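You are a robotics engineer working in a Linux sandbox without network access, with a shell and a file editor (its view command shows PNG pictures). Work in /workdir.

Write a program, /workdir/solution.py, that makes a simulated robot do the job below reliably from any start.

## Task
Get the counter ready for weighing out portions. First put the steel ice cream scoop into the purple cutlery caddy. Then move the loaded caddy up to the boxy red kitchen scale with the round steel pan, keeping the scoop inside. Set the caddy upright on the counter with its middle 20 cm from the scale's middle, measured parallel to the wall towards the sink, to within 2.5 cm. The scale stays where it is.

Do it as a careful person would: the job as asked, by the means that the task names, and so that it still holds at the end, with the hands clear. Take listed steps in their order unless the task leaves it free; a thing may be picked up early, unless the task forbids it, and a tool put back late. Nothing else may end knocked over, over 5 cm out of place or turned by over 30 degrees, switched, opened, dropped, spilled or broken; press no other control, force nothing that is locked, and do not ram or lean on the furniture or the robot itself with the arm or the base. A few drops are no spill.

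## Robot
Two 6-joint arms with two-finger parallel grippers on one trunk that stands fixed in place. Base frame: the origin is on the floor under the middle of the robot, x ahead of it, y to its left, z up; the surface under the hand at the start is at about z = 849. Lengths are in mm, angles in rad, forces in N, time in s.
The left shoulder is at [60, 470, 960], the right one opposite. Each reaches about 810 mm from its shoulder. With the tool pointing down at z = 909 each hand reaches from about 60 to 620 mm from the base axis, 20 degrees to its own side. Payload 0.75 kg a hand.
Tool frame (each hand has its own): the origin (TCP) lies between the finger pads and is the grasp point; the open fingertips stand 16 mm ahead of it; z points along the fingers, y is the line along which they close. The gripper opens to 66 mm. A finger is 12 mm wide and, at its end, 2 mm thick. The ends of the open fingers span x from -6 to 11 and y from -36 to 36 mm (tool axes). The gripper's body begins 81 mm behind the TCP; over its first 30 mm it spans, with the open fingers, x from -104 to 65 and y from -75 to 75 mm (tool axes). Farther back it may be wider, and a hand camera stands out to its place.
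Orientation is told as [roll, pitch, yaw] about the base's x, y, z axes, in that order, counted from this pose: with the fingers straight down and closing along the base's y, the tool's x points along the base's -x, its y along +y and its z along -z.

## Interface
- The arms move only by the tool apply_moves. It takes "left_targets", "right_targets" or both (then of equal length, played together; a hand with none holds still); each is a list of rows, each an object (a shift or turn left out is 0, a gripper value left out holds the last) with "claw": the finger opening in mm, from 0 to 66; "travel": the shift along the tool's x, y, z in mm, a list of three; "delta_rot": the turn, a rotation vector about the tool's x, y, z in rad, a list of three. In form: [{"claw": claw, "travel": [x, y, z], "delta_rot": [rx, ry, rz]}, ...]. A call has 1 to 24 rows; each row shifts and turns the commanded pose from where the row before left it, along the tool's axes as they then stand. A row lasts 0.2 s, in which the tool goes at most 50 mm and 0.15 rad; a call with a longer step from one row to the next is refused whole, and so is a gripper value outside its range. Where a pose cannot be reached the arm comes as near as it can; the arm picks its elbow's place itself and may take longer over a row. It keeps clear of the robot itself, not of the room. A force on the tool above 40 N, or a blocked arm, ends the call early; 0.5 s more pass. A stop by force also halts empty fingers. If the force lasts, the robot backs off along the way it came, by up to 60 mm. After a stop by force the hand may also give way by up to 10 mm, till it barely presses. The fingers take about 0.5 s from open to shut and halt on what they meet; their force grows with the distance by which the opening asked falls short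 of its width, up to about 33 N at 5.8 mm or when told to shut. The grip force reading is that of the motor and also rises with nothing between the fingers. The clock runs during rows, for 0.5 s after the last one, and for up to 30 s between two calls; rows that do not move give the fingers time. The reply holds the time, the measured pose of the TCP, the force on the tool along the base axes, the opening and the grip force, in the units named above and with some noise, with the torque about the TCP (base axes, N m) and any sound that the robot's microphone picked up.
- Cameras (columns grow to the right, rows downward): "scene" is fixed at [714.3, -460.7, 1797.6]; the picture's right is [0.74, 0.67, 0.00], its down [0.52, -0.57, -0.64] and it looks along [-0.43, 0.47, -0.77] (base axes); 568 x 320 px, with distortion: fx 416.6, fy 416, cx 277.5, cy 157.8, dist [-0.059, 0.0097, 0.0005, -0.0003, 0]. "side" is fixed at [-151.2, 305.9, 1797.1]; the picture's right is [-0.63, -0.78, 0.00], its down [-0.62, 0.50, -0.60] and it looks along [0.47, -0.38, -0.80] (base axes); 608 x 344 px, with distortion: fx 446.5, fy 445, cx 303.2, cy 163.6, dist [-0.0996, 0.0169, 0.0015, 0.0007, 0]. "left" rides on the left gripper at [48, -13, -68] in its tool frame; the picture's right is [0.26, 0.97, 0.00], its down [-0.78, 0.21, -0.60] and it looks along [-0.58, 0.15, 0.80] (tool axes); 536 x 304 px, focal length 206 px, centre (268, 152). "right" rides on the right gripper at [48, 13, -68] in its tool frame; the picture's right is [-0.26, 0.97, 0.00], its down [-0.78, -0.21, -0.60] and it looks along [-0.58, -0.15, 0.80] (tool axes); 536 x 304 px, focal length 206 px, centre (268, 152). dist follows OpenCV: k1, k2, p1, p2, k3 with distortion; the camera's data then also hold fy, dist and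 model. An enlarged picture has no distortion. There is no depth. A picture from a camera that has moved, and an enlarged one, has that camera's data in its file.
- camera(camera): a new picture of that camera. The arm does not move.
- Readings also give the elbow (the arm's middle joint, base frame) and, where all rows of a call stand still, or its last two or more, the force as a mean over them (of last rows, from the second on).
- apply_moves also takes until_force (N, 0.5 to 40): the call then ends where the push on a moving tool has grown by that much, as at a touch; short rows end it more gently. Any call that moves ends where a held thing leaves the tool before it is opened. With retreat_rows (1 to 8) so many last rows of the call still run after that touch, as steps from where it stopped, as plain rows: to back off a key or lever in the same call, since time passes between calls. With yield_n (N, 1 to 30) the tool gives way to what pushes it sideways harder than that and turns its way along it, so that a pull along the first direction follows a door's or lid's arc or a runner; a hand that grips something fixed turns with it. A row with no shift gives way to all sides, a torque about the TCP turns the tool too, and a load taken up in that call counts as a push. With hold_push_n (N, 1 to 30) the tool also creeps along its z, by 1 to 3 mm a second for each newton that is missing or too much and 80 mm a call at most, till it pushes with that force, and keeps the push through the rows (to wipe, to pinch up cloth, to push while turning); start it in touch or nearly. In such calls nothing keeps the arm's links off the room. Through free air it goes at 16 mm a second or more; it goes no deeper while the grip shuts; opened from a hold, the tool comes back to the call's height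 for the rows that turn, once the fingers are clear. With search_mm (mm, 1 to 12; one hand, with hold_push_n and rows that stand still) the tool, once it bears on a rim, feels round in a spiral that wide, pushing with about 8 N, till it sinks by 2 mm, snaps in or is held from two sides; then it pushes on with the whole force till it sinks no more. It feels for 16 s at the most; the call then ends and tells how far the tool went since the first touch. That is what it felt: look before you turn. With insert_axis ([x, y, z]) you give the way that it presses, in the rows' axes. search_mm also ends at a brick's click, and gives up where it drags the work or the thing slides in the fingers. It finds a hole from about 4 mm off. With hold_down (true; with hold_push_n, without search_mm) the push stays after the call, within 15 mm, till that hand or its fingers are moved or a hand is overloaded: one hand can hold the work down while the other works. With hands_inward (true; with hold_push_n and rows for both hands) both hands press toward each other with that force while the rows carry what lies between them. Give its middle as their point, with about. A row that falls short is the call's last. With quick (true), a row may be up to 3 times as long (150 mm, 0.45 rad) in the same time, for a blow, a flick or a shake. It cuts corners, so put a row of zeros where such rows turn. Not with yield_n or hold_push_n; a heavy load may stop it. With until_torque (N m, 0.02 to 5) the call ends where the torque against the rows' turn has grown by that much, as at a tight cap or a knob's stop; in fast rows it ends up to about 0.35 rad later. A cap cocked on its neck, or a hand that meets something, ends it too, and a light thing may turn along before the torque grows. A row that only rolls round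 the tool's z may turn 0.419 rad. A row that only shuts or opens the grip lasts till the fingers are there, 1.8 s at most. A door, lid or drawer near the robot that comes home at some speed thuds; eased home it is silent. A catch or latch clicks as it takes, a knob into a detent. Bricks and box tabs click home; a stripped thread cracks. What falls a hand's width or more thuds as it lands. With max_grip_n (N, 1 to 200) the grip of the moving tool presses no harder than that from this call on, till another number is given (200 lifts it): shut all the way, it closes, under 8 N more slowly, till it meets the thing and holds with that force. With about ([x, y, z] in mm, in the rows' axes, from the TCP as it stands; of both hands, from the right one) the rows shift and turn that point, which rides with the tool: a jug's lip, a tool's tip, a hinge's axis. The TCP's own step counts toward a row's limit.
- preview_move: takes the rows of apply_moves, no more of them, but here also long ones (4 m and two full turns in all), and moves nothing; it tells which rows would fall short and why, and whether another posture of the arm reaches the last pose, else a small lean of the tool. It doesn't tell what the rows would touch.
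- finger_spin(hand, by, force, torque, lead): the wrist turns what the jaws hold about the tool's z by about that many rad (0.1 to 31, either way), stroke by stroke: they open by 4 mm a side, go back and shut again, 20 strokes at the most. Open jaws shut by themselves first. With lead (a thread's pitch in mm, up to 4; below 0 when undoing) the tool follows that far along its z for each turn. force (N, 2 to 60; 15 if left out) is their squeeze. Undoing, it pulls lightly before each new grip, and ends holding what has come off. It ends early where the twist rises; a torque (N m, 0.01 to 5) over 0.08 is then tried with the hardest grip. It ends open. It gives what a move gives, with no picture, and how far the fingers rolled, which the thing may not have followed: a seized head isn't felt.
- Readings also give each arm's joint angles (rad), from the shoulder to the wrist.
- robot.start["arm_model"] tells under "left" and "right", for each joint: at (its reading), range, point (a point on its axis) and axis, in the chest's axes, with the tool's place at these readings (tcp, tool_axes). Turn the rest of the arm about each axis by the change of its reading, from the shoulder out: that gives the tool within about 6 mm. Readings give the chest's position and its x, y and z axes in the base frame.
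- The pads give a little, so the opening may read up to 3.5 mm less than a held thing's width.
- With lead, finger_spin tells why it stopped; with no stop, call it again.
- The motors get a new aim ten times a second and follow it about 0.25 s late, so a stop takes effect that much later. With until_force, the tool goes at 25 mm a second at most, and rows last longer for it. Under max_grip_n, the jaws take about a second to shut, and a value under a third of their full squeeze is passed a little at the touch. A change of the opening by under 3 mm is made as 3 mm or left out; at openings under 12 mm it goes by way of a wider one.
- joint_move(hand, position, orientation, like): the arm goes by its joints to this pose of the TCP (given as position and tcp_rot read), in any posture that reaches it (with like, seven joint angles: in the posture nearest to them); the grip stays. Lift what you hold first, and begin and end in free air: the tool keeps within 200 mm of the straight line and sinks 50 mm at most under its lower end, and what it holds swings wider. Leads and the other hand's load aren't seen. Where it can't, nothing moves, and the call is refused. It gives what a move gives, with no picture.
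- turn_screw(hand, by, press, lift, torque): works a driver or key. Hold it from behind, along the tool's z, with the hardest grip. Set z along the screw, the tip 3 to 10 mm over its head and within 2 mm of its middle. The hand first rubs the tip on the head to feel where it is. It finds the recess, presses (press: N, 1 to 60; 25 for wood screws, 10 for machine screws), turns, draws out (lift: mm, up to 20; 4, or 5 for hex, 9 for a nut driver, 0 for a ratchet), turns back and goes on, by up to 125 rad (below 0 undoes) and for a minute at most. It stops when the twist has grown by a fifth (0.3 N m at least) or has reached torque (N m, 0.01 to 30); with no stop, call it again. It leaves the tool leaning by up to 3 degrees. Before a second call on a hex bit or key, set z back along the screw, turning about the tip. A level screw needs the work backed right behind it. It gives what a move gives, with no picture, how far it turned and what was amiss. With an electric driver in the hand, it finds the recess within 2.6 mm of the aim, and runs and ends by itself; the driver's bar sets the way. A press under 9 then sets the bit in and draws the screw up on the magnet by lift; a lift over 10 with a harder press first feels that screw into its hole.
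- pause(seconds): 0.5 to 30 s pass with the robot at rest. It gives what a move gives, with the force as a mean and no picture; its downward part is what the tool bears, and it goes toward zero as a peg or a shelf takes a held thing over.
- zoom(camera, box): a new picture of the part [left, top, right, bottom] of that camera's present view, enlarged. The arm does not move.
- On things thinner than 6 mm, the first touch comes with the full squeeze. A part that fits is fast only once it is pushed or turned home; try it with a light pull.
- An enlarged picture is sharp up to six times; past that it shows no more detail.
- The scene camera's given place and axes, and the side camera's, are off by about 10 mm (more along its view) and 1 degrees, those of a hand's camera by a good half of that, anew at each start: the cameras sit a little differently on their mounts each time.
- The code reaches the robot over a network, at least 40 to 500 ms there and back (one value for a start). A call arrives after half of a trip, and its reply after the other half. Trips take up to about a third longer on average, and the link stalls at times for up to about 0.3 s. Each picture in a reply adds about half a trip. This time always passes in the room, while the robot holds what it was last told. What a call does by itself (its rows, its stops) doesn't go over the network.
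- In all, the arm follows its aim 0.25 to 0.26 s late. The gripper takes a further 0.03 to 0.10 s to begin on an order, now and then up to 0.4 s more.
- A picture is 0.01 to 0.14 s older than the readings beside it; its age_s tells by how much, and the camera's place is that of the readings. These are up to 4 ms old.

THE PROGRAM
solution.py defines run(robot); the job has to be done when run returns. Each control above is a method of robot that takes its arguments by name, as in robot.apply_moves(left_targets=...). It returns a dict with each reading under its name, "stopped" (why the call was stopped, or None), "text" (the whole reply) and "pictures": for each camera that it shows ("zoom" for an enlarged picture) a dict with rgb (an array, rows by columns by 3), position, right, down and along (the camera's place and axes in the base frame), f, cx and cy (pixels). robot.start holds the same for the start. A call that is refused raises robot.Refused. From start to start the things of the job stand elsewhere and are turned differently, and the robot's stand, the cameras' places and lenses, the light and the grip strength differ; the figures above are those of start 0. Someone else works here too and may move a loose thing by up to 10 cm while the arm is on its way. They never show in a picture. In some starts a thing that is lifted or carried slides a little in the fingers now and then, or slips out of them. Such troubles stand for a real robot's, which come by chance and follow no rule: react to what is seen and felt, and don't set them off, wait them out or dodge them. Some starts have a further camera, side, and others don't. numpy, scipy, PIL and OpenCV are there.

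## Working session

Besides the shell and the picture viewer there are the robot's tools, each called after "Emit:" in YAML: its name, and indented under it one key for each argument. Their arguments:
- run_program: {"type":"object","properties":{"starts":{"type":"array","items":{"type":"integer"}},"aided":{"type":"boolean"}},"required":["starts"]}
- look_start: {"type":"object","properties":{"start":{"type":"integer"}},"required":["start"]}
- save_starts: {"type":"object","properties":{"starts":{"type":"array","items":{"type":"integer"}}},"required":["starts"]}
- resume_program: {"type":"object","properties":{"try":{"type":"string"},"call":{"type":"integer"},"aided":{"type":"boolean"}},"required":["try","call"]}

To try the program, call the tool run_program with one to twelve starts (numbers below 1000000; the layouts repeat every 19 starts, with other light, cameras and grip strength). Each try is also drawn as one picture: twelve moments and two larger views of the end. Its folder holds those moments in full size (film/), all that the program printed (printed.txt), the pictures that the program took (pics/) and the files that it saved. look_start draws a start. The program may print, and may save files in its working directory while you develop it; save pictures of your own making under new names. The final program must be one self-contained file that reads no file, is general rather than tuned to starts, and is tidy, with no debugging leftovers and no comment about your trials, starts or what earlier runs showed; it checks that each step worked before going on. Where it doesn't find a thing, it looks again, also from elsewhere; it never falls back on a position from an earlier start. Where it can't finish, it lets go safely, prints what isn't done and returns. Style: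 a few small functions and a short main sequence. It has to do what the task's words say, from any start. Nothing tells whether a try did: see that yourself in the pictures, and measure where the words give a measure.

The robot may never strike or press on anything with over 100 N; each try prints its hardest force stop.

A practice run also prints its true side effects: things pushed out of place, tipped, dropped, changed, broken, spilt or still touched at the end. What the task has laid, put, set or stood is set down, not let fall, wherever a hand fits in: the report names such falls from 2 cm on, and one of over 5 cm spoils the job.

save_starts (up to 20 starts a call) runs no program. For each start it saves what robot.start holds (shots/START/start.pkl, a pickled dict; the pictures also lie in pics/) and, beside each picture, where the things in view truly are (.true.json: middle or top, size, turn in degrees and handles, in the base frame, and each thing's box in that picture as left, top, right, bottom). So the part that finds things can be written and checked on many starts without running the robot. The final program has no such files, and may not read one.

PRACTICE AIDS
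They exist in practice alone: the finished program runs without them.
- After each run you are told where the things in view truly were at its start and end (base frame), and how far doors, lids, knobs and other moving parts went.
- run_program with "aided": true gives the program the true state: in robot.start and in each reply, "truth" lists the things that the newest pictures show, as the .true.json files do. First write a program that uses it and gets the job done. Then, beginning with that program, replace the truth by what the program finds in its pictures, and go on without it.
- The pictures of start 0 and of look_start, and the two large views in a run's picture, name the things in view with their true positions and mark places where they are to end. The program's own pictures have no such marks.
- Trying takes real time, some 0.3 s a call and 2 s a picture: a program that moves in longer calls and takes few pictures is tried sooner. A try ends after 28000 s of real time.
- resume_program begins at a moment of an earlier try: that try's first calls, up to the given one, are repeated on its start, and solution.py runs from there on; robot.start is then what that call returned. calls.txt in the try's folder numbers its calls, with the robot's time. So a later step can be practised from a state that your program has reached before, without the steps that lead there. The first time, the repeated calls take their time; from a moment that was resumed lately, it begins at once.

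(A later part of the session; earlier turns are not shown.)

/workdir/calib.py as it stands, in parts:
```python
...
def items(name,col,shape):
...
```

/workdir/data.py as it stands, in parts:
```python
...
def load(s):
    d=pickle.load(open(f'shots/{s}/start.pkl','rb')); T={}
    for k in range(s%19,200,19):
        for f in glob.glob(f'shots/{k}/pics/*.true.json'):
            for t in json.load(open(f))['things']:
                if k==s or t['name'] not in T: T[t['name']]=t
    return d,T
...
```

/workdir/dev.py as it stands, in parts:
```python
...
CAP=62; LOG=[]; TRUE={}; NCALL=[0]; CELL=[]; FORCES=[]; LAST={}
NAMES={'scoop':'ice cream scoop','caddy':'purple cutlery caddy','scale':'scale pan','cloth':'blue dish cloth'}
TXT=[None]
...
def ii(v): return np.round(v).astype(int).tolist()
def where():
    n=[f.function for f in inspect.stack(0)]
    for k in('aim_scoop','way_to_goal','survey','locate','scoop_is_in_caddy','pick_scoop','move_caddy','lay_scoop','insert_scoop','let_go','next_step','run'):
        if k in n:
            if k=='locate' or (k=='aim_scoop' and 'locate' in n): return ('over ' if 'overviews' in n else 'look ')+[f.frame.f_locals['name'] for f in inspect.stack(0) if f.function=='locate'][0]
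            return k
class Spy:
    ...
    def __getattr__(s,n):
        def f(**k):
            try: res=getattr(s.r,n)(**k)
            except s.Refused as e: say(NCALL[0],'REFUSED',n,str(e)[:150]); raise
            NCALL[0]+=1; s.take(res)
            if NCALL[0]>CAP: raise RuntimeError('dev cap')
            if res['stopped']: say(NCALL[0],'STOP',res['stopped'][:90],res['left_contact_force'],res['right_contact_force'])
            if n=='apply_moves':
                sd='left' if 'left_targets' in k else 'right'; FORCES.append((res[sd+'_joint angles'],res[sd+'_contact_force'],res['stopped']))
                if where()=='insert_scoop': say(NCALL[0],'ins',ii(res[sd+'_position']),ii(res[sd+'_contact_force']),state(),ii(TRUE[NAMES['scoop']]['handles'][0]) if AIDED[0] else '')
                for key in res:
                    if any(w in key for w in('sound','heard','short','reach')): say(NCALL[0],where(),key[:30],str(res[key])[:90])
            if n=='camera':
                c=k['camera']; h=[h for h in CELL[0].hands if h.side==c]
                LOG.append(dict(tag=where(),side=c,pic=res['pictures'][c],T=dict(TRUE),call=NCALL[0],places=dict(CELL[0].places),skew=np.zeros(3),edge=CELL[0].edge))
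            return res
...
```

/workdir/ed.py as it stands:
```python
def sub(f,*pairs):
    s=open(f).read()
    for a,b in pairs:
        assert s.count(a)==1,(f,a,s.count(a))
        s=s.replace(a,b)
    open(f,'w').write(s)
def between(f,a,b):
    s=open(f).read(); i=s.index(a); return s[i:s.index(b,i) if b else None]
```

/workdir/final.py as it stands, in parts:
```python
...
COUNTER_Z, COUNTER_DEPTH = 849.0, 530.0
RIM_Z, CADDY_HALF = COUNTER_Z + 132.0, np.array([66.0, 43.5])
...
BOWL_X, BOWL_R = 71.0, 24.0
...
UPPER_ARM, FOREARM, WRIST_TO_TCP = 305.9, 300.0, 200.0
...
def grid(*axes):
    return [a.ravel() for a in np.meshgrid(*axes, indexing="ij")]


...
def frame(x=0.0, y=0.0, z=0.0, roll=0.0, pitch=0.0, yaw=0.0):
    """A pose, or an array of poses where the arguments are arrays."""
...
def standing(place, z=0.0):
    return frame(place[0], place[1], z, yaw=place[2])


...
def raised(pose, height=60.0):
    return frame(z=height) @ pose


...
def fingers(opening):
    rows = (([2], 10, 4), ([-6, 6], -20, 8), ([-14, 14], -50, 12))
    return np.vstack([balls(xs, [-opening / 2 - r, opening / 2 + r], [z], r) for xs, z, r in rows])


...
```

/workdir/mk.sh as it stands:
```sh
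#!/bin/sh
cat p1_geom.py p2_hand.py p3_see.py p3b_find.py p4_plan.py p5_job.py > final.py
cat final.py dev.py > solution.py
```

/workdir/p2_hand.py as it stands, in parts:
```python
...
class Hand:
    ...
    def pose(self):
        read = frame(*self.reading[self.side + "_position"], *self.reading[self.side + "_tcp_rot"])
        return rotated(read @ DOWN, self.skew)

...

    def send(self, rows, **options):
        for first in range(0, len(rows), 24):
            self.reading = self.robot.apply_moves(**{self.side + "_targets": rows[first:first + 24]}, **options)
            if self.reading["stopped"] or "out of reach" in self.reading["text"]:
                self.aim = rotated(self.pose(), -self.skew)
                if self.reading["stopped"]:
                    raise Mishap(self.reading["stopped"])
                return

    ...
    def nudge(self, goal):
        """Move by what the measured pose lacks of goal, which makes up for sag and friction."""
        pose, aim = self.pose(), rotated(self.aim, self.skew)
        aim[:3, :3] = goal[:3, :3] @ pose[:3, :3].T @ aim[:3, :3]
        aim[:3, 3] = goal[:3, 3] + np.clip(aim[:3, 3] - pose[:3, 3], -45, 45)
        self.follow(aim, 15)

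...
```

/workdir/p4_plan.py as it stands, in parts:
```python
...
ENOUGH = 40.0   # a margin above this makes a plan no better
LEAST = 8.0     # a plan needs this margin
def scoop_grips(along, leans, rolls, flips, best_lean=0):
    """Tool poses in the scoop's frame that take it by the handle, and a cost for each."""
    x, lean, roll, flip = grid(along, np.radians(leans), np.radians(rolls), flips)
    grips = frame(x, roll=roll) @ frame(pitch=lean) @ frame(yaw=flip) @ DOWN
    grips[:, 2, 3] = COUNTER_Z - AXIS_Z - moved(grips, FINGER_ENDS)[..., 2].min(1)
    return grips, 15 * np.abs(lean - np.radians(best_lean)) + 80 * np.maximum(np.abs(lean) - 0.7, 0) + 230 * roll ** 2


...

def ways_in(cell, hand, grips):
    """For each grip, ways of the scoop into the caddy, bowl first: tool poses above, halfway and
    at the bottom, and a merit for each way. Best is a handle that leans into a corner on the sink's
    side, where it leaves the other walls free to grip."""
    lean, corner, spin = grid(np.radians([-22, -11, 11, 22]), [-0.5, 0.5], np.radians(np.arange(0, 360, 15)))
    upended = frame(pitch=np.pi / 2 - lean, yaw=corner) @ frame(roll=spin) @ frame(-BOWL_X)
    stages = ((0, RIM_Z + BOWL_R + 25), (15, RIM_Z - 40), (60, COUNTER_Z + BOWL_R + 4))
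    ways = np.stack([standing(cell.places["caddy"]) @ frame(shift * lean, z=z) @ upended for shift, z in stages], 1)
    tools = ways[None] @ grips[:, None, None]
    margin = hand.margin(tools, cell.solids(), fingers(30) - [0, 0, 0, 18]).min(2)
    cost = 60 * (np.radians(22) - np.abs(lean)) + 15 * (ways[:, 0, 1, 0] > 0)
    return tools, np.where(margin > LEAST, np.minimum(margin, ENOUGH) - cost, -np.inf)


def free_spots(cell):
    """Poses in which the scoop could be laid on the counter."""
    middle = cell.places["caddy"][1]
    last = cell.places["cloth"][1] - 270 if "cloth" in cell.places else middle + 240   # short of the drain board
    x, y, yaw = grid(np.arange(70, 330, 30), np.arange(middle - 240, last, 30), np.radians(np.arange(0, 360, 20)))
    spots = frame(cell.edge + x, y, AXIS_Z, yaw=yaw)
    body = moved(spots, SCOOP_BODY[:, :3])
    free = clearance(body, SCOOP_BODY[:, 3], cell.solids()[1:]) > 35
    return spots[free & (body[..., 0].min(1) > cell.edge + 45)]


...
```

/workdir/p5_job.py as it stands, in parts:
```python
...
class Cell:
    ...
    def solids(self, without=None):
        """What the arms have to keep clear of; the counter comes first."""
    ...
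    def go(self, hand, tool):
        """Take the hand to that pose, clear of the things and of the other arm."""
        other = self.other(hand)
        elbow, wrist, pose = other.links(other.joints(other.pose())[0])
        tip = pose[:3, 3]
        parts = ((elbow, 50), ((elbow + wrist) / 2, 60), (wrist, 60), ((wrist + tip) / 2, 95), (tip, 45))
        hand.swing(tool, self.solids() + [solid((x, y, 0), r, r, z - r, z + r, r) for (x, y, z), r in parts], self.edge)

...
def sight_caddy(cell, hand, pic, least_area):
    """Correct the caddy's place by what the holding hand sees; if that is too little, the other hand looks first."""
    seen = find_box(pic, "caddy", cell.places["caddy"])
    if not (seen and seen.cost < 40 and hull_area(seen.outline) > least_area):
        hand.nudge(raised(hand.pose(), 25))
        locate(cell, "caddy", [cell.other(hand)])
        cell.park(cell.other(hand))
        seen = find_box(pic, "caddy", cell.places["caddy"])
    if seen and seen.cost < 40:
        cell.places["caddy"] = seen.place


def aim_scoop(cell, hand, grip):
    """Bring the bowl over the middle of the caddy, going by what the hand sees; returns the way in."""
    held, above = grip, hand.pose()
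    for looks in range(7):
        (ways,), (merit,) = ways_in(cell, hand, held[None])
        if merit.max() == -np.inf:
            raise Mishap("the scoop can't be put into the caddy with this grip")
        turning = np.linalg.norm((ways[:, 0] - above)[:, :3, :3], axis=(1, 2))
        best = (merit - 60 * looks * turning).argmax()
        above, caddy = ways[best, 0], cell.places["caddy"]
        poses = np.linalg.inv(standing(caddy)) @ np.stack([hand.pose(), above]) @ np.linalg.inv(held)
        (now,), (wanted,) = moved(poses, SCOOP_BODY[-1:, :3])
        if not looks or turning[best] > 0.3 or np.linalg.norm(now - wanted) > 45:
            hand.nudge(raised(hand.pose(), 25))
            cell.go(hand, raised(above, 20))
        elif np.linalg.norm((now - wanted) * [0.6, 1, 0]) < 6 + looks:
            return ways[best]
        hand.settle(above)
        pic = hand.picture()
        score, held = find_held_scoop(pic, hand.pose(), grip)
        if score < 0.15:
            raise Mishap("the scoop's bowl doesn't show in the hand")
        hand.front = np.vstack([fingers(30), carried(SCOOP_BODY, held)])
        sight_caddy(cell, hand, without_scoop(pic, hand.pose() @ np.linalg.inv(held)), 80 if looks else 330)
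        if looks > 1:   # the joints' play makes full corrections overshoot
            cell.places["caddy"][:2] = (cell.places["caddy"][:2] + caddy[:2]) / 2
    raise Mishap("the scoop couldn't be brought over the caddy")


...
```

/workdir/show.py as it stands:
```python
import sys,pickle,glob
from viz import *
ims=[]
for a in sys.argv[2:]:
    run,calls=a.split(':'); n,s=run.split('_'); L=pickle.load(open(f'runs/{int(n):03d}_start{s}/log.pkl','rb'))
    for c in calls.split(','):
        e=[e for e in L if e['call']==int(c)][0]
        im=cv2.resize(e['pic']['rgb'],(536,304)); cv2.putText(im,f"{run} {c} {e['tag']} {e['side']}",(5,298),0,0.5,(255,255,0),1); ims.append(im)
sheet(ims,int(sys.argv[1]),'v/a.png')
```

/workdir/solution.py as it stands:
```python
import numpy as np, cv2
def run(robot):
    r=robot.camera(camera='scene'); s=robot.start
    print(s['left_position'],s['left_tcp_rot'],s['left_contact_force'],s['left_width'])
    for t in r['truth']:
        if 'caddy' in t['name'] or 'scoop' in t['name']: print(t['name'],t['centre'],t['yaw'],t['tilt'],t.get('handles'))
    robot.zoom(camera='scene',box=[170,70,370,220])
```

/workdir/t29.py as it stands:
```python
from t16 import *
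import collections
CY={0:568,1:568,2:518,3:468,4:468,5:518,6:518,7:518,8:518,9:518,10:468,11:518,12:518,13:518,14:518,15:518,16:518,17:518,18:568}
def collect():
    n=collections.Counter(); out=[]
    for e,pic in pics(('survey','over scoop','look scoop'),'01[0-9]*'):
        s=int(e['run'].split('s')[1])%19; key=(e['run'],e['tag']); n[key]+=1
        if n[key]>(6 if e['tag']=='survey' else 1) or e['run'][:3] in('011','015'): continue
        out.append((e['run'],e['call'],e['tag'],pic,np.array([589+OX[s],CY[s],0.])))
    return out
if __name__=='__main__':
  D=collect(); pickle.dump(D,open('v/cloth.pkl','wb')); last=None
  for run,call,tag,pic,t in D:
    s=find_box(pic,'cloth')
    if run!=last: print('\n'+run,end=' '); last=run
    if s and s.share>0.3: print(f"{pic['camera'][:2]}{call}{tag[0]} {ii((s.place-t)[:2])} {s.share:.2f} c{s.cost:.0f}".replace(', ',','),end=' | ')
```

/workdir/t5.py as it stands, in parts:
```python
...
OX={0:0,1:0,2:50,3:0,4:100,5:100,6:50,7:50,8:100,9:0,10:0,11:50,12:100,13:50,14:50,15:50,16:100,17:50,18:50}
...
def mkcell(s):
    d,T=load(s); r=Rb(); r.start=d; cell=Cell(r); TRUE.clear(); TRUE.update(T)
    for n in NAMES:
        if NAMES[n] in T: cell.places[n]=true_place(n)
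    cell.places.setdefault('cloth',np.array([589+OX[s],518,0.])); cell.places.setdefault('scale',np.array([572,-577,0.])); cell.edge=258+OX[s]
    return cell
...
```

```bash
cd /workdir && python - <<'E'
import pickle
L=pickle.load(open('runs/019_start50/log.pkl','rb'))
for e in L[:14]:
    print(e['call'],e['tag'],e['T']['purple cutlery caddy']['centre'],end=' | ')
print(); print({k:v for k,v in L[5]['T']['tiled counter top'].items() if k!='box'})
from ed import *
sub('p4_plan.py',(between('p4_plan.py','def ways_in','def free_spots'),
'''def ways_in(cell, hand, grips):
    """For each grip, ways of the scoop into the caddy, bowl first: tool poses above, halfway and
    at the bottom, and a merit for each way. Best is a handle that leans into a corner on the sink's
    side, where it leaves the other walls free to grip. A caddy that juts out over the counter's edge
    would tip under a handle that falls that way, or a bowl that presses there."""
    caddy = cell.places["caddy"]
    juts = caddy[0] < cell.edge + 45
    lean, corner, spin = grid(np.radians([-22, -11, 11, 22]), [-0.5, 0.5], np.radians(np.arange(0, 360, 15)))
    upended = frame(pitch=np.pi / 2 - lean, yaw=corner) @ frame(roll=spin) @ frame(-BOWL_X)
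    stages = ((0, RIM_Z + BOWL_R + 25), (15, RIM_Z - 40), (60, COUNTER_Z + BOWL_R + 4))
    ways = np.stack([standing(caddy) @ frame(shift * lean * (not juts), z=z) @ upended for shift, z in stages], 1)
    tools = ways[None] @ grips[:, None, None]
    margin = hand.margin(tools, cell.solids(), fingers(30) - [0, 0, 0, 18]).min(2)
    to_bowl = ways[:, 0, :3, 0]
    cost = 60 * (np.radians(22) - np.abs(lean)) + 15 * (to_bowl[:, 1] > 0) + 600 * juts * (to_bowl[:, 0] > 0)
    return tools, np.where(margin > LEAST, np.minimum(margin, ENOUGH) - cost, -np.inf)


'''))
sub('p2_hand.py',('''    def send(self, rows''','''    def lifted(self, tool, height):
        """The tool pose raised, and drawn in so far that the arm is stretched no more."""
        wrist = tool[:3, 3] - WRIST_TO_TCP * tool[:3, 2] - self.shoulder
        inward = -wrist[:2] * max(wrist[2], 0) / max(wrist[:2] @ wrist[:2], 400 ** 2)
        return frame(*(height * inward), height) @ tool

    def send(self, rows'''))
s=open('p5_job.py').read()
s=s.replace("hand.nudge(raised(hand.pose(), 25))","hand.nudge(hand.lifted(hand.pose(), 25))").replace("cell.go(hand, raised(above, 20))","cell.go(hand, hand.lifted(above, 20))")
open('p5_job.py','w').write(s)
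sub('dev.py',("CAP=62","CAP=520"),("                if where()=='insert_scoop': say","                if 0: say"))
E
./mk.sh; cat > t41.py <<'E'
from t5 import *
from t29 import CY
g,c=scoop_grips([-62],[-40,-30,-20],[0],[0])
for s in (0,9,10,12,13,16,7,17):
    cell=mkcell(s); cell.places['cloth']=np.array([589+OX[s],CY[s],0.]); cell.places['caddy'][0]=cell.edge+20
    print(s,ii(cell.places['caddy'][:2]),[(h.side[0],ways_in(cell,h,g)[1].max(1).round().tolist()) for h in cell.hands])
E
python t41.py
```

```text
5 survey [432.0, -76.0, 915.0] | 6 survey [432.0, -76.0, 915.0] | 7 survey [432.0, -76.0, 915.0] | 8 survey [432.0, -76.0, 915.0] | 11 survey [432.0, -76.0, 915.0] | 16 look scale [432.0, -76.0, 915.0] | 19 look caddy [432.0, -76.0, 915.0] | 22 over scoop [432.0, -76.0, 915.0] | 25 look scoop [432.0, -76.0, 915.0] | 29 pick_scoop [432.0, -76.0, 915.0] | 47 aim_scoop [377.0, -74.0, 915.0] | 49 aim_scoop [377.0, -74.0, 915.0] | 51 aim_scoop [377.0, -74.0, 915.0] | 68 look caddy [253.0, -384.0, 45.0] | 
0 [278, 29] [('l', [26.0, 27.0, 28.0]), ('r', [23.0, 26.0, 26.0])]
9 [278, -53] [('l', [24.0, 24.0, 26.0]), ('r', [28.0, 29.0, 28.0])]
10 [278, -92] [('l', [24.0, 24.0, 26.0]), ('r', [28.0, 29.0, 28.0])]
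12 [378, -76] [('l', [27.0, 24.0, 25.0]), ('r', [27.0, 29.0, 28.0])]
13 [328, -155] [('l', [24.0, 24.0, 25.0]), ('r', [28.0, 29.0, 28.0])]
16 [378, -33] [('l', [27.0, 24.0, 26.0]), ('r', [24.0, 24.0, 26.0])]
7 [328, -43] [('l', [25.0, 24.0, 26.0]), ('r', [24.0, 29.0, 28.0])]
17 [328, -160] [('l', [24.0, 24.0, 25.0]), ('r', [28.0, 29.0, 28.0])]Traceback (most recent call last):
  File "<stdin>", line 5, in <module>
KeyError: 'tiled counter top'
```

```bash
cd /workdir && python - <<'E'
import pickle
L=pickle.load(open('runs/019_start50/log.pkl','rb'))
print({k:v for k,v in L[-1]['T'].get('tiled counter',L[-1]['T'].get('tiled counter top',{})).items() if k!='box'})
from ed import *
sub('p4_plan.py',(between('p4_plan.py','def ways_in','def free_spots'),
'''def ways_in(cell, hand, grips):
    """For each grip, ways of the scoop into the caddy, bowl first: tool poses above, halfway and
    at the bottom, and a merit for each way. Best is a handle that leans into a corner on the sink's
    side, where it leaves the other walls free to grip. A caddy that juts out over the counter's edge
    would tip under a handle that falls that way, or a bowl that presses there."""
    caddy = cell.places["caddy"]
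    juts = caddy[0] < cell.edge + 45
    lean, corner, spin = grid(np.radians([-22, -11, 11, 22]), [-0.5, 0.5], np.radians(np.arange(0, 360, 15)))
    upended = frame(pitch=np.pi / 2 - lean, yaw=corner) @ frame(roll=spin) @ frame(-BOWL_X)
    stages = ((0, RIM_Z + BOWL_R + 25), (15, RIM_Z - 40), (60, COUNTER_Z + BOWL_R + 4))
    ways = np.stack([standing(caddy) @ frame(shift * lean * (not juts), z=z) @ upended for shift, z in stages], 1)
    tools = ways[None] @ grips[:, None, None]
    margin = hand.margin(tools, cell.solids(), fingers(30) - [0, 0, 0, 18]).min(2)
    to_bowl = ways[:, 0, :3, 0]
    cost = 60 * (np.radians(22) - np.abs(lean)) + 15 * (to_bowl[:, 1] > 0) + 600 * juts * (to_bowl[:, 0] > 0)
    return tools, np.where(margin > LEAST, np.minimum(margin, ENOUGH) - cost, -np.inf)


'''))
sub('p2_hand.py',('''    def send(self, rows''','''    def lifted(self, tool, height):
        """The tool pose raised, and drawn in so far that the arm is stretched no more."""
        wrist = tool[:3, 3] - WRIST_TO_TCP * tool[:3, 2] - self.shoulder
        inward = -wrist[:2] * max(wrist[2], 0) / max(wrist[:2] @ wrist[:2], 400 ** 2)
        return frame(*(height * inward), height) @ tool

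    def send(self, rows'''))
s=open('p5_job.py').read()
s=s.replace("hand.nudge(raised(hand.pose(), 25))","hand.nudge(hand.lifted(hand.pose(), 25))").replace("cell.go(hand, raised(above, 20))","cell.go(hand, hand.lifted(above, 20))")
open('p5_job.py','w').write(s)
sub('dev.py',("CAP=62","CAP=520"),("                if where()=='insert_scoop': say","                if 0: say"))
E
./mk.sh; python t41.py; grep -l counter shots/*/pics/*.true.json | head -1 | xargs python -c "
import json,sys
d=json.load(open(sys.argv[1])); d=d if isinstance(d,list) else d.get('things',d); print(sys.argv[1],[t for t in d if 'counter' in t['name']])"; python show.py 3 19_50:47,49,51
```

```text
{'name': 'tiled counter', 'top': [640.0, -550.0, 850.0], 'size': [500.0, 1560.0], 'yaw': 0.0}
0 [278, 29] [('l', [28.0, 27.0, 24.0]), ('r', [23.0, 25.0, 26.0])]
9 [278, -53] [('l', [26.0, 24.0, 23.0]), ('r', [28.0, 29.0, 26.0])]
10 [278, -92] [('l', [24.0, 24.0, 21.0]), ('r', [28.0, 29.0, 26.0])]
12 [378, -76] [('l', [19.0, 24.0, 25.0]), ('r', [24.0, 29.0, 26.0])]
13 [328, -155] [('l', [-578.0, 24.0, 23.0]), ('r', [28.0, 29.0, 26.0])]
16 [378, -33] [('l', [23.0, 24.0, 25.0]), ('r', [21.0, 24.0, 26.0])]
7 [328, -43] [('l', [24.0, 24.0, 23.0]), ('r', [24.0, 29.0, 26.0])]
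17 [328, -160] [('l', [-578.0, 24.0, 23.0]), ('r', [28.0, 29.0, 25.0])]
shots/0/pics/000_left.true.json [{'name': 'tiled counter', 'top': [540.0, -500.0, 850.0], 'size': [500.0, 1560.0], 'yaw': 0.0}]
```

View /workdir/runs/023_start50/film.png

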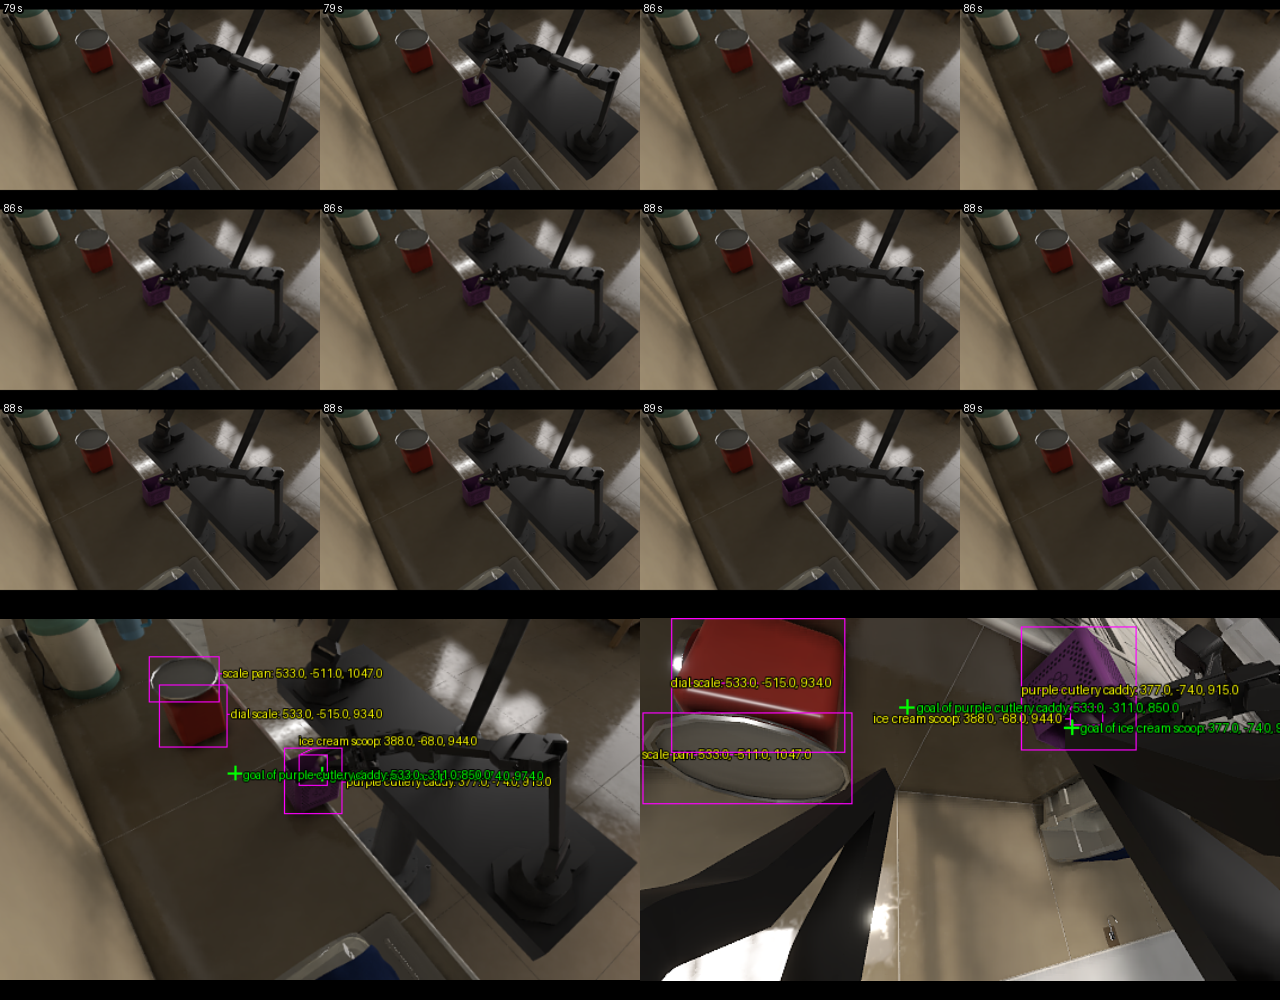

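```bash
cd /workdir && ls && cat mk.sh && wc -l p*.py final.py dev.py
```

```text
calib.py
data.py
dev.py
dev_aided.py
dump.py
ed.py
exp1.py
final.py
lib0.py
log.txt
logs.py
main0.py
main_aided.py
mk.sh
mont.py
old
p1_geom.py
p2_hand.py
p3_see.py
p3b_find.py
p4_plan.py
p5_job.py
pics
probe.py
rep.sh
rep2.sh
runs
see0.py
shots
show.py
solution.py
start0
t1.py
t10.py
t11.py
t12.py
t13.py
t14.py
t15.py
t16.py
t17.py
t18.py
t19.py
t2.py
t20.py
t21.py
t22.py
t23.py
t24.py
t25.py
t26.py
t27.py
t28.py
t29.py
t3.py
t30.py
t31.py
t32.py
t33.py
t34.py
t35.py
t36.py
t37.py
t38.py
t39.py
t4.py
t40.py
t41.py
t5.py
t6.py
t7.py
t8.py
t9.py
v
viz.py
#!/bin/sh
cat p1_geom.py p2_hand.py p3_see.py p3b_find.py p4_plan.py p5_job.py > final.py
cat final.py dev.py > solution.py
   133 p1_geom.py
   167 p2_hand.py
   113 p3_see.py
   181 p3b_find.py
   173 p4_plan.py
   357 p5_job.py
     7 probe.py
  1124 final.py
    91 dev.py
  2346 total
```

```bash
cd /workdir && cat p1_geom.py p2_hand.py
```

```text
"""Put the ice cream scoop into the cutlery caddy, then set the caddy beside the scale.

Lengths are in mm and angles in rad. A pose is a 4x4 matrix in the base frame, and the
place of a thing on the counter is (x, y, yaw).
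"""
from collections import namedtuple
from contextlib import suppress
from itertools import chain

import cv2
import numpy as np
from scipy.optimize import least_squares
from scipy.spatial.transform import Rotation, Slerp

COUNTER_Z, COUNTER_DEPTH = 849.0, 530.0
RIM_Z, CADDY_HALF = COUNTER_Z + 132.0, np.array([66.0, 43.5])
AXIS_Z = COUNTER_Z + 13.0              # axis of the lying scoop; its x runs from handle to bowl
BOWL_X, BOWL_R = 71.0, 24.0
GOAL_OFFSET = np.array([0.0, 200.0])   # from the scale's middle along the wall, towards the sink
NEAR_ENOUGH = 15.0                     # the caddy is left once it is seen this near its goal
MOST_STEPS = 30
UPPER_ARM, FOREARM, WRIST_TO_TCP = 305.9, 300.0, 200.0
JOINT_RANGE = np.array([[-1.6, -1.0, -9, -2.2, 0.2, -3.05], [1.6, 1.417, 9, 2.2, 2.2, 3.05]])
SAG = 10.0                             # about how far the tool hangs below its command
OPEN, PINCH = 66.0, 44.0               # finger openings: all the way, and astride the caddy's wall
EMPTY, THIN = 0.8, 12.0                # shut fingers read between these on that wall, and more on the scoop


class Mishap(Exception):
    """A step went wrong; it may be tried again."""


# ---------------------------------------------------------------- geometry

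def grid(*axes):
    return [a.ravel() for a in np.meshgrid(*axes, indexing="ij")]


def turn(rotvec):
    return Rotation.from_rotvec(rotvec).as_matrix()


def frame(x=0.0, y=0.0, z=0.0, roll=0.0, pitch=0.0, yaw=0.0):
    """A pose, or an array of poses where the arguments are arrays."""
    v = np.stack(np.broadcast_arrays(x, y, z, roll, pitch, yaw), -1).astype(float)
    pose = np.tile(np.eye(4), v.shape[:-1] + (1, 1))
    angles = v[..., 3:].reshape(-1, 3)
    pose[..., :3, :3] = Rotation.from_euler("xyz", angles).as_matrix().reshape(v.shape[:-1] + (3, 3))
    pose[..., :3, 3] = v[..., :3]
    return pose


def standing(place, z=0.0):
    return frame(place[0], place[1], z, yaw=place[2])


def place_of(pose):
    return np.stack([pose[..., 0, 3], pose[..., 1, 3], np.arctan2(pose[..., 1, 0], pose[..., 0, 0])], -1)


def raised(pose, height=60.0):
    return frame(z=height) @ pose


def backed(tool, height=60.0, slant=0.55):
    """The tool pose raised, and drawn back by about that share of its lean."""
    pose = raised(tool, height)
    pose[..., :2, 3] -= slant * height * pose[..., :2, 2]
    return pose


def rotated(pose, rotvec):
    """The pose turned on the spot about the base's axes."""
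    pose = np.array(pose)
    pose[..., :3, :3] = turn(rotvec) @ pose[..., :3, :3]
    return pose


def moved(pose, points):
    return points @ np.swapaxes(pose[..., :3, :3], -1, -2) + pose[..., None, :3, 3]


def balls(xs, ys, zs, radius=0.0):
    """Rows of (x, y, z, radius), from which bodies are made for clearance checks."""
    return np.column_stack(grid(xs, ys, zs, [radius])).astype(float)


def carried(body, grip):
    """A held thing's body in the tool frame; grip is the tool's pose in the thing's frame."""
    points = moved(np.linalg.inv(grip), body[:, :3])
    return np.concatenate([points, np.broadcast_to(body[:, 3:], points.shape[:-1] + (1,))], -1)


def rounded_ring(half_x, half_y, radius, z):
    corner, angle = grid(np.arange(4) * np.pi / 2, np.linspace(0, np.pi / 2, 5))
    side_x, side_y = np.sign(np.cos(corner + np.pi / 4)), np.sign(np.sin(corner + np.pi / 4))
    return np.column_stack([(half_x - radius) * side_x + radius * np.cos(corner + angle),
                            (half_y - radius) * side_y + radius * np.sin(corner + angle),
                            np.full(len(angle), z)])


def solid(place, half_x, half_y, low, high, radius=0.0):
    """An obstacle: an upright box with rounded upright edges."""
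    half = np.array([half_x - radius, half_y - radius, (high - low) / 2])
    return np.linalg.inv(standing(place, (low + high) / 2)), half, radius


def clearance(points, radii, solids):
    """The least gap between the balls (last axis) and the solids; below 0 where they overlap."""
    gap = np.full(points.shape[:-2], np.inf)
    for inverse, half, radius in solids:
        d = np.abs(points @ inverse[:3, :3].T + inverse[:3, 3]) - half
        side = np.hypot(np.maximum(d[..., 0], 0), np.maximum(d[..., 1], 0)) - radius
        side += np.minimum(np.maximum(d[..., 0], d[..., 1]), 0)
        apart = np.hypot(np.maximum(side, 0), np.maximum(d[..., 2], 0))
        apart += np.minimum(np.maximum(side, d[..., 2]), 0)
        gap = np.minimum(gap, (apart - radii).min(-1))
    return gap


def fingers(opening):
    rows = (([2], 10, 4), ([-6, 6], -20, 8), ([-14, 14], -50, 12))
    return np.vstack([balls(xs, [-opening / 2 - r, opening / 2 + r], [z], r) for xs, z, r in rows])


DOWN = frame(pitch=np.pi)
PALM = np.vstack([balls([-35, 35], [-70, -35, 0, 35, 70], [-86], 6),
                  balls([-90, -55], [-15, 15], [-96, -125], 15),
                  balls([48], [-15, 15], [-68, -100], 16),
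                  balls([0], [0], [-125, -165], 42)])
FINGER_ENDS = balls([-6, 11], [-20, 20], [16])[:, :3]
SCOOP_BODY = np.vstack([balls([-82, -50, -15, 20], [0], [0], 13), balls([BOWL_X], [0], [0], BOWL_R)])
CADDY_BODY = balls([-58, 0, 58], [-36, 0, 36], [COUNTER_Z + 60, RIM_Z - 10], 9)


# ---------------------------------------------------------------- arms

class Hand:
    """One arm: its kinematics, its moves and its camera."""

    def __init__(self, robot, side):
        self.robot, self.side, self.reading = robot, side, robot.start
        self.shoulder = np.add(robot.start["chest position"], robot.start["arm_model"][side]["point"][1])
        self.skew = np.zeros(3)      # the true orientation against the read one, as last seen
        self.aim = self.pose()       # the commanded pose, as the robot reads it
        self.front = fingers(OPEN)   # the fingers and what they hold, as balls in the tool frame
        self.origin = None           # while it holds the scoop: the pose in which it picked it up
        self.lens = robot.start["pictures"][side]
        self.mount = np.linalg.inv(self.aim) @ camera_pose(self.lens)

    def pose(self):
        read = frame(*self.reading[self.side + "_position"], *self.reading[self.side + "_tcp_rot"])
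        return rotated(read @ DOWN, self.skew)

    def width(self):
        return self.reading[self.side + "_width"]

    def joints(self, tool):
        """Joint angles for tool poses, and how far inside the arm's range they are (about mm)."""
        tool = rotated(tool, -self.skew)
        wrist = tool[..., :3, 3] - WRIST_TO_TCP * tool[..., :3, 2] - self.shoulder
        span = np.linalg.norm(wrist, axis=-1)
        waist = np.arctan2(wrist[..., 1], wrist[..., 0])
        slope = np.arccos(wrist[..., 2] / span)
        upper, fore = (np.arccos(np.clip((a * a + span ** 2 - b * b) / (2 * a * span), -1, 1))
                       for a, b in ((UPPER_ARM, FOREARM), (FOREARM, UPPER_ARM)))
        m = np.swapaxes(frame(pitch=slope + fore, yaw=waist), -1, -2) @ tool
        q = np.stack([waist, slope - upper, slope + fore, np.arctan2(m[..., 1, 2], m[..., 0, 2]),
                      np.arccos(np.clip(m[..., 2, 2], -1, 1)), np.arctan2(m[..., 2, 1], -m[..., 2, 0])], -1)
        to_stops = np.minimum(q - JOINT_RANGE[0], JOINT_RANGE[1] - q).min(-1)
        return q, np.minimum(UPPER_ARM + FOREARM - 4 - span, 200 * to_stops)

    def links(self, q):
        """Elbow, wrist and tool pose for joint angles."""
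        q = np.moveaxis(q, -1, 0)
        elbow = self.shoulder + UPPER_ARM * frame(pitch=q[1], yaw=q[0])[..., :3, 2]
        forearm = frame(pitch=q[2], yaw=q[0])
        wrist = elbow + FOREARM * forearm[..., :3, 2]
        tool = forearm @ frame(pitch=q[4], yaw=q[3]) @ frame(yaw=q[5])
        tool[..., :3, 3] = wrist + WRIST_TO_TCP * tool[..., :3, 2]
        return elbow, wrist, rotated(tool, self.skew)

    def room(self, q, solids, front):
        """Clearance from the solids of forearm, gripper and the balls in front of it, if any."""
        elbow, wrist, tool = self.links(q)
        forearm = np.stack([elbow + t * (wrist - elbow) for t in (0, 0.25, 0.5, 0.75, 1)], -2)
        body = PALM if front is None else np.vstack([PALM, front])
        return np.minimum(clearance(forearm, 35, solids), clearance(moved(tool, body[:, :3]), body[:, 3], solids))

    def margin(self, tools, solids, front=None):
        """How safely the tool poses can be taken: the lesser of joint range and clearance."""
        q, margin = self.joints(tools)
        ok = margin > 0
        if ok.any():
            margin[ok] = np.minimum(margin[ok], self.room(q[ok], solids, front))
        return margin

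    def lifted(self, tool, height):
        """The tool pose raised, and drawn in so far that the arm is stretched no more."""
        wrist = tool[:3, 3] - WRIST_TO_TCP * tool[:3, 2] - self.shoulder
        inward = -wrist[:2] * max(wrist[2], 0) / max(wrist[:2] @ wrist[:2], 400 ** 2)
        return frame(*(height * inward), height) @ tool

    def send(self, rows, **options):
        for first in range(0, len(rows), 24):
            self.reading = self.robot.apply_moves(**{self.side + "_targets": rows[first:first + 24]}, **options)
            if self.reading["stopped"] or "out of reach" in self.reading["text"]:
                self.aim = rotated(self.pose(), -self.skew)
                if self.reading["stopped"]:
                    raise Mishap(self.reading["stopped"])
                return

    def rest(self):
        """Make the measured pose the commanded one, so that the rows start from a known pose."""
        at, facing, joints = (self.reading[self.side + key] for key in ("_position", "_tcp_rot", "_joint angles"))
        self.aim = rotated(self.pose(), -self.skew)
        with suppress(self.robot.Refused):
            self.reading = self.robot.joint_move(hand=self.side, position=at, orientation=facing, like=joints)

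    def follow(self, path, step):
        """Lead the commanded pose through the poses of path, by at most step mm a row."""
        path = np.concatenate([self.aim[None], rotated(np.reshape(path, (-1, 4, 4)), -self.skew)])
        points, turns = path[:, :3, 3], Rotation.from_matrix(path[:, :3, :3])
        lengths = np.maximum(np.linalg.norm(np.diff(points, axis=0), axis=1),
                             250 * (turns[:-1].inv() * turns[1:]).magnitude())
        marks = np.r_[0, np.cumsum(lengths + 1e-6)]
        stops = np.linspace(0, marks[-1], int(marks[-1] / step) + 2)
        points = np.column_stack([np.interp(stops, marks, axis) for axis in points.T])
        turns = Slerp(marks, turns)(stops)
        shifts = turns[:-1].inv().apply(np.diff(points, axis=0))
        twists = (turns[:-1].inv() * turns[1:]).as_rotvec()
        self.aim = path[-1]
        self.send([{"travel": s.tolist(), "delta_rot": t.tolist()} for s, t in zip(shifts, twists)] + [{}])

    def nudge(self, goal):
        """Move by what the measured pose lacks of goal, which makes up for sag and friction."""
        pose, aim = self.pose(), rotated(self.aim, self.skew)
        aim[:3, :3] = goal[:3, :3] @ pose[:3, :3].T @ aim[:3, :3]
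        aim[:3, 3] = goal[:3, 3] + np.clip(aim[:3, 3] - pose[:3, 3], -45, 45)
        self.follow(aim, 15)

    def settle(self, goal, within=4.0):
        for _ in range(5):
            self.nudge(goal)
            if np.linalg.norm(self.pose()[:3, 3] - goal[:3, 3]) < within:
                break

    def swing(self, goal, solids, edge):
        """Go to goal along the curve in joint space that keeps best clear of the solids, and that
        keeps the scoop, if it is held, from passing over the counter's edge."""
        self.rest()
        start, end = self.joints(self.pose())[0], self.joints(goal)[0]
        bends = np.random.default_rng(0).normal(size=(300, 1, 6)) * np.linspace(0, 0.6, 300)[:, None, None]
        t = np.linspace(0, 1, 21)[:, None]
        q = start + t * (end - start) + 4 * t * (1 - t) * bends
        tools = self.links(q)[2]
        gap, slack = self.room(q, solids, self.front), self.joints(tools)[1]
        wanted = np.minimum(45, np.minimum(gap[0, 0] + 400 * t[:, 0], gap[0, -1] + 400 * (1 - t[:, 0])))
        cost = (np.maximum(wanted - gap, 0) ** 2 + 4 * np.maximum(15 - slack, 0) ** 2).sum(1)
        if self.origin is not None:
            cost += 0.3 * (np.maximum(edge + 40 - moved(tools, self.front[:, :3])[..., 0].min(-1), 0) ** 2).sum(1)
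        best = (cost + 600 * (bends ** 2).sum((1, 2))).argmin()
        if gap[best].min() < min(0, gap[0, 0] - 5, gap[0, -1] - 5):
            raise Mishap("no clear way for the %s arm" % self.side)
        self.follow(raised(tools[best, 1:], SAG), 35 if self.width() > 40 else 25)
        if np.linalg.norm((self.pose() - goal)[:3, 3]) > 90:
            raise Mishap("the %s arm fell short of its goal" % self.side)

    def touch_down(self, goal, by_way_of=(25, 12)):
        """Lower the tool to these heights over goal, then gently till it bears; returns its height over goal."""
        for height in by_way_of:
            self.nudge(raised(goal, height))
        down = -self.aim[2, :3]
        for calls in range(8):
            before = self.pose()[2, 3]
            self.send([{}] * 6, hold_push_n=2, insert_axis=down.tolist())
            height = self.pose()[2, 3]
            self.aim = raised(self.aim, height - before)
            if calls and before - height < 2 or height < goal[2, 3] - 25:
                break
        return height - goal[2, 3]

    def claw(self, opening):
        self.send([{"claw": opening}, {}, {}])

    def release(self, opening):
        """Open the fingers that far, rise straight off the thing and open them all the way."""
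        self.claw(opening)
        self.front, self.origin = fingers(OPEN), None
        self.settle(raised(self.pose(), 30), 12)
        self.settle(backed(self.pose(), 40), 12)
        self.claw(OPEN)

    def picture(self):
        """A picture from the hand's camera, with the camera's orientation set right."""
        holding = self.width() < 40
        pic = prepared(self.robot.camera(camera=self.side)["pictures"][self.side], self.side, holding)
        if not holding:
            self.skew = camera_skew(pic, self.skew)
        return skewed(pic, self.skew)
```

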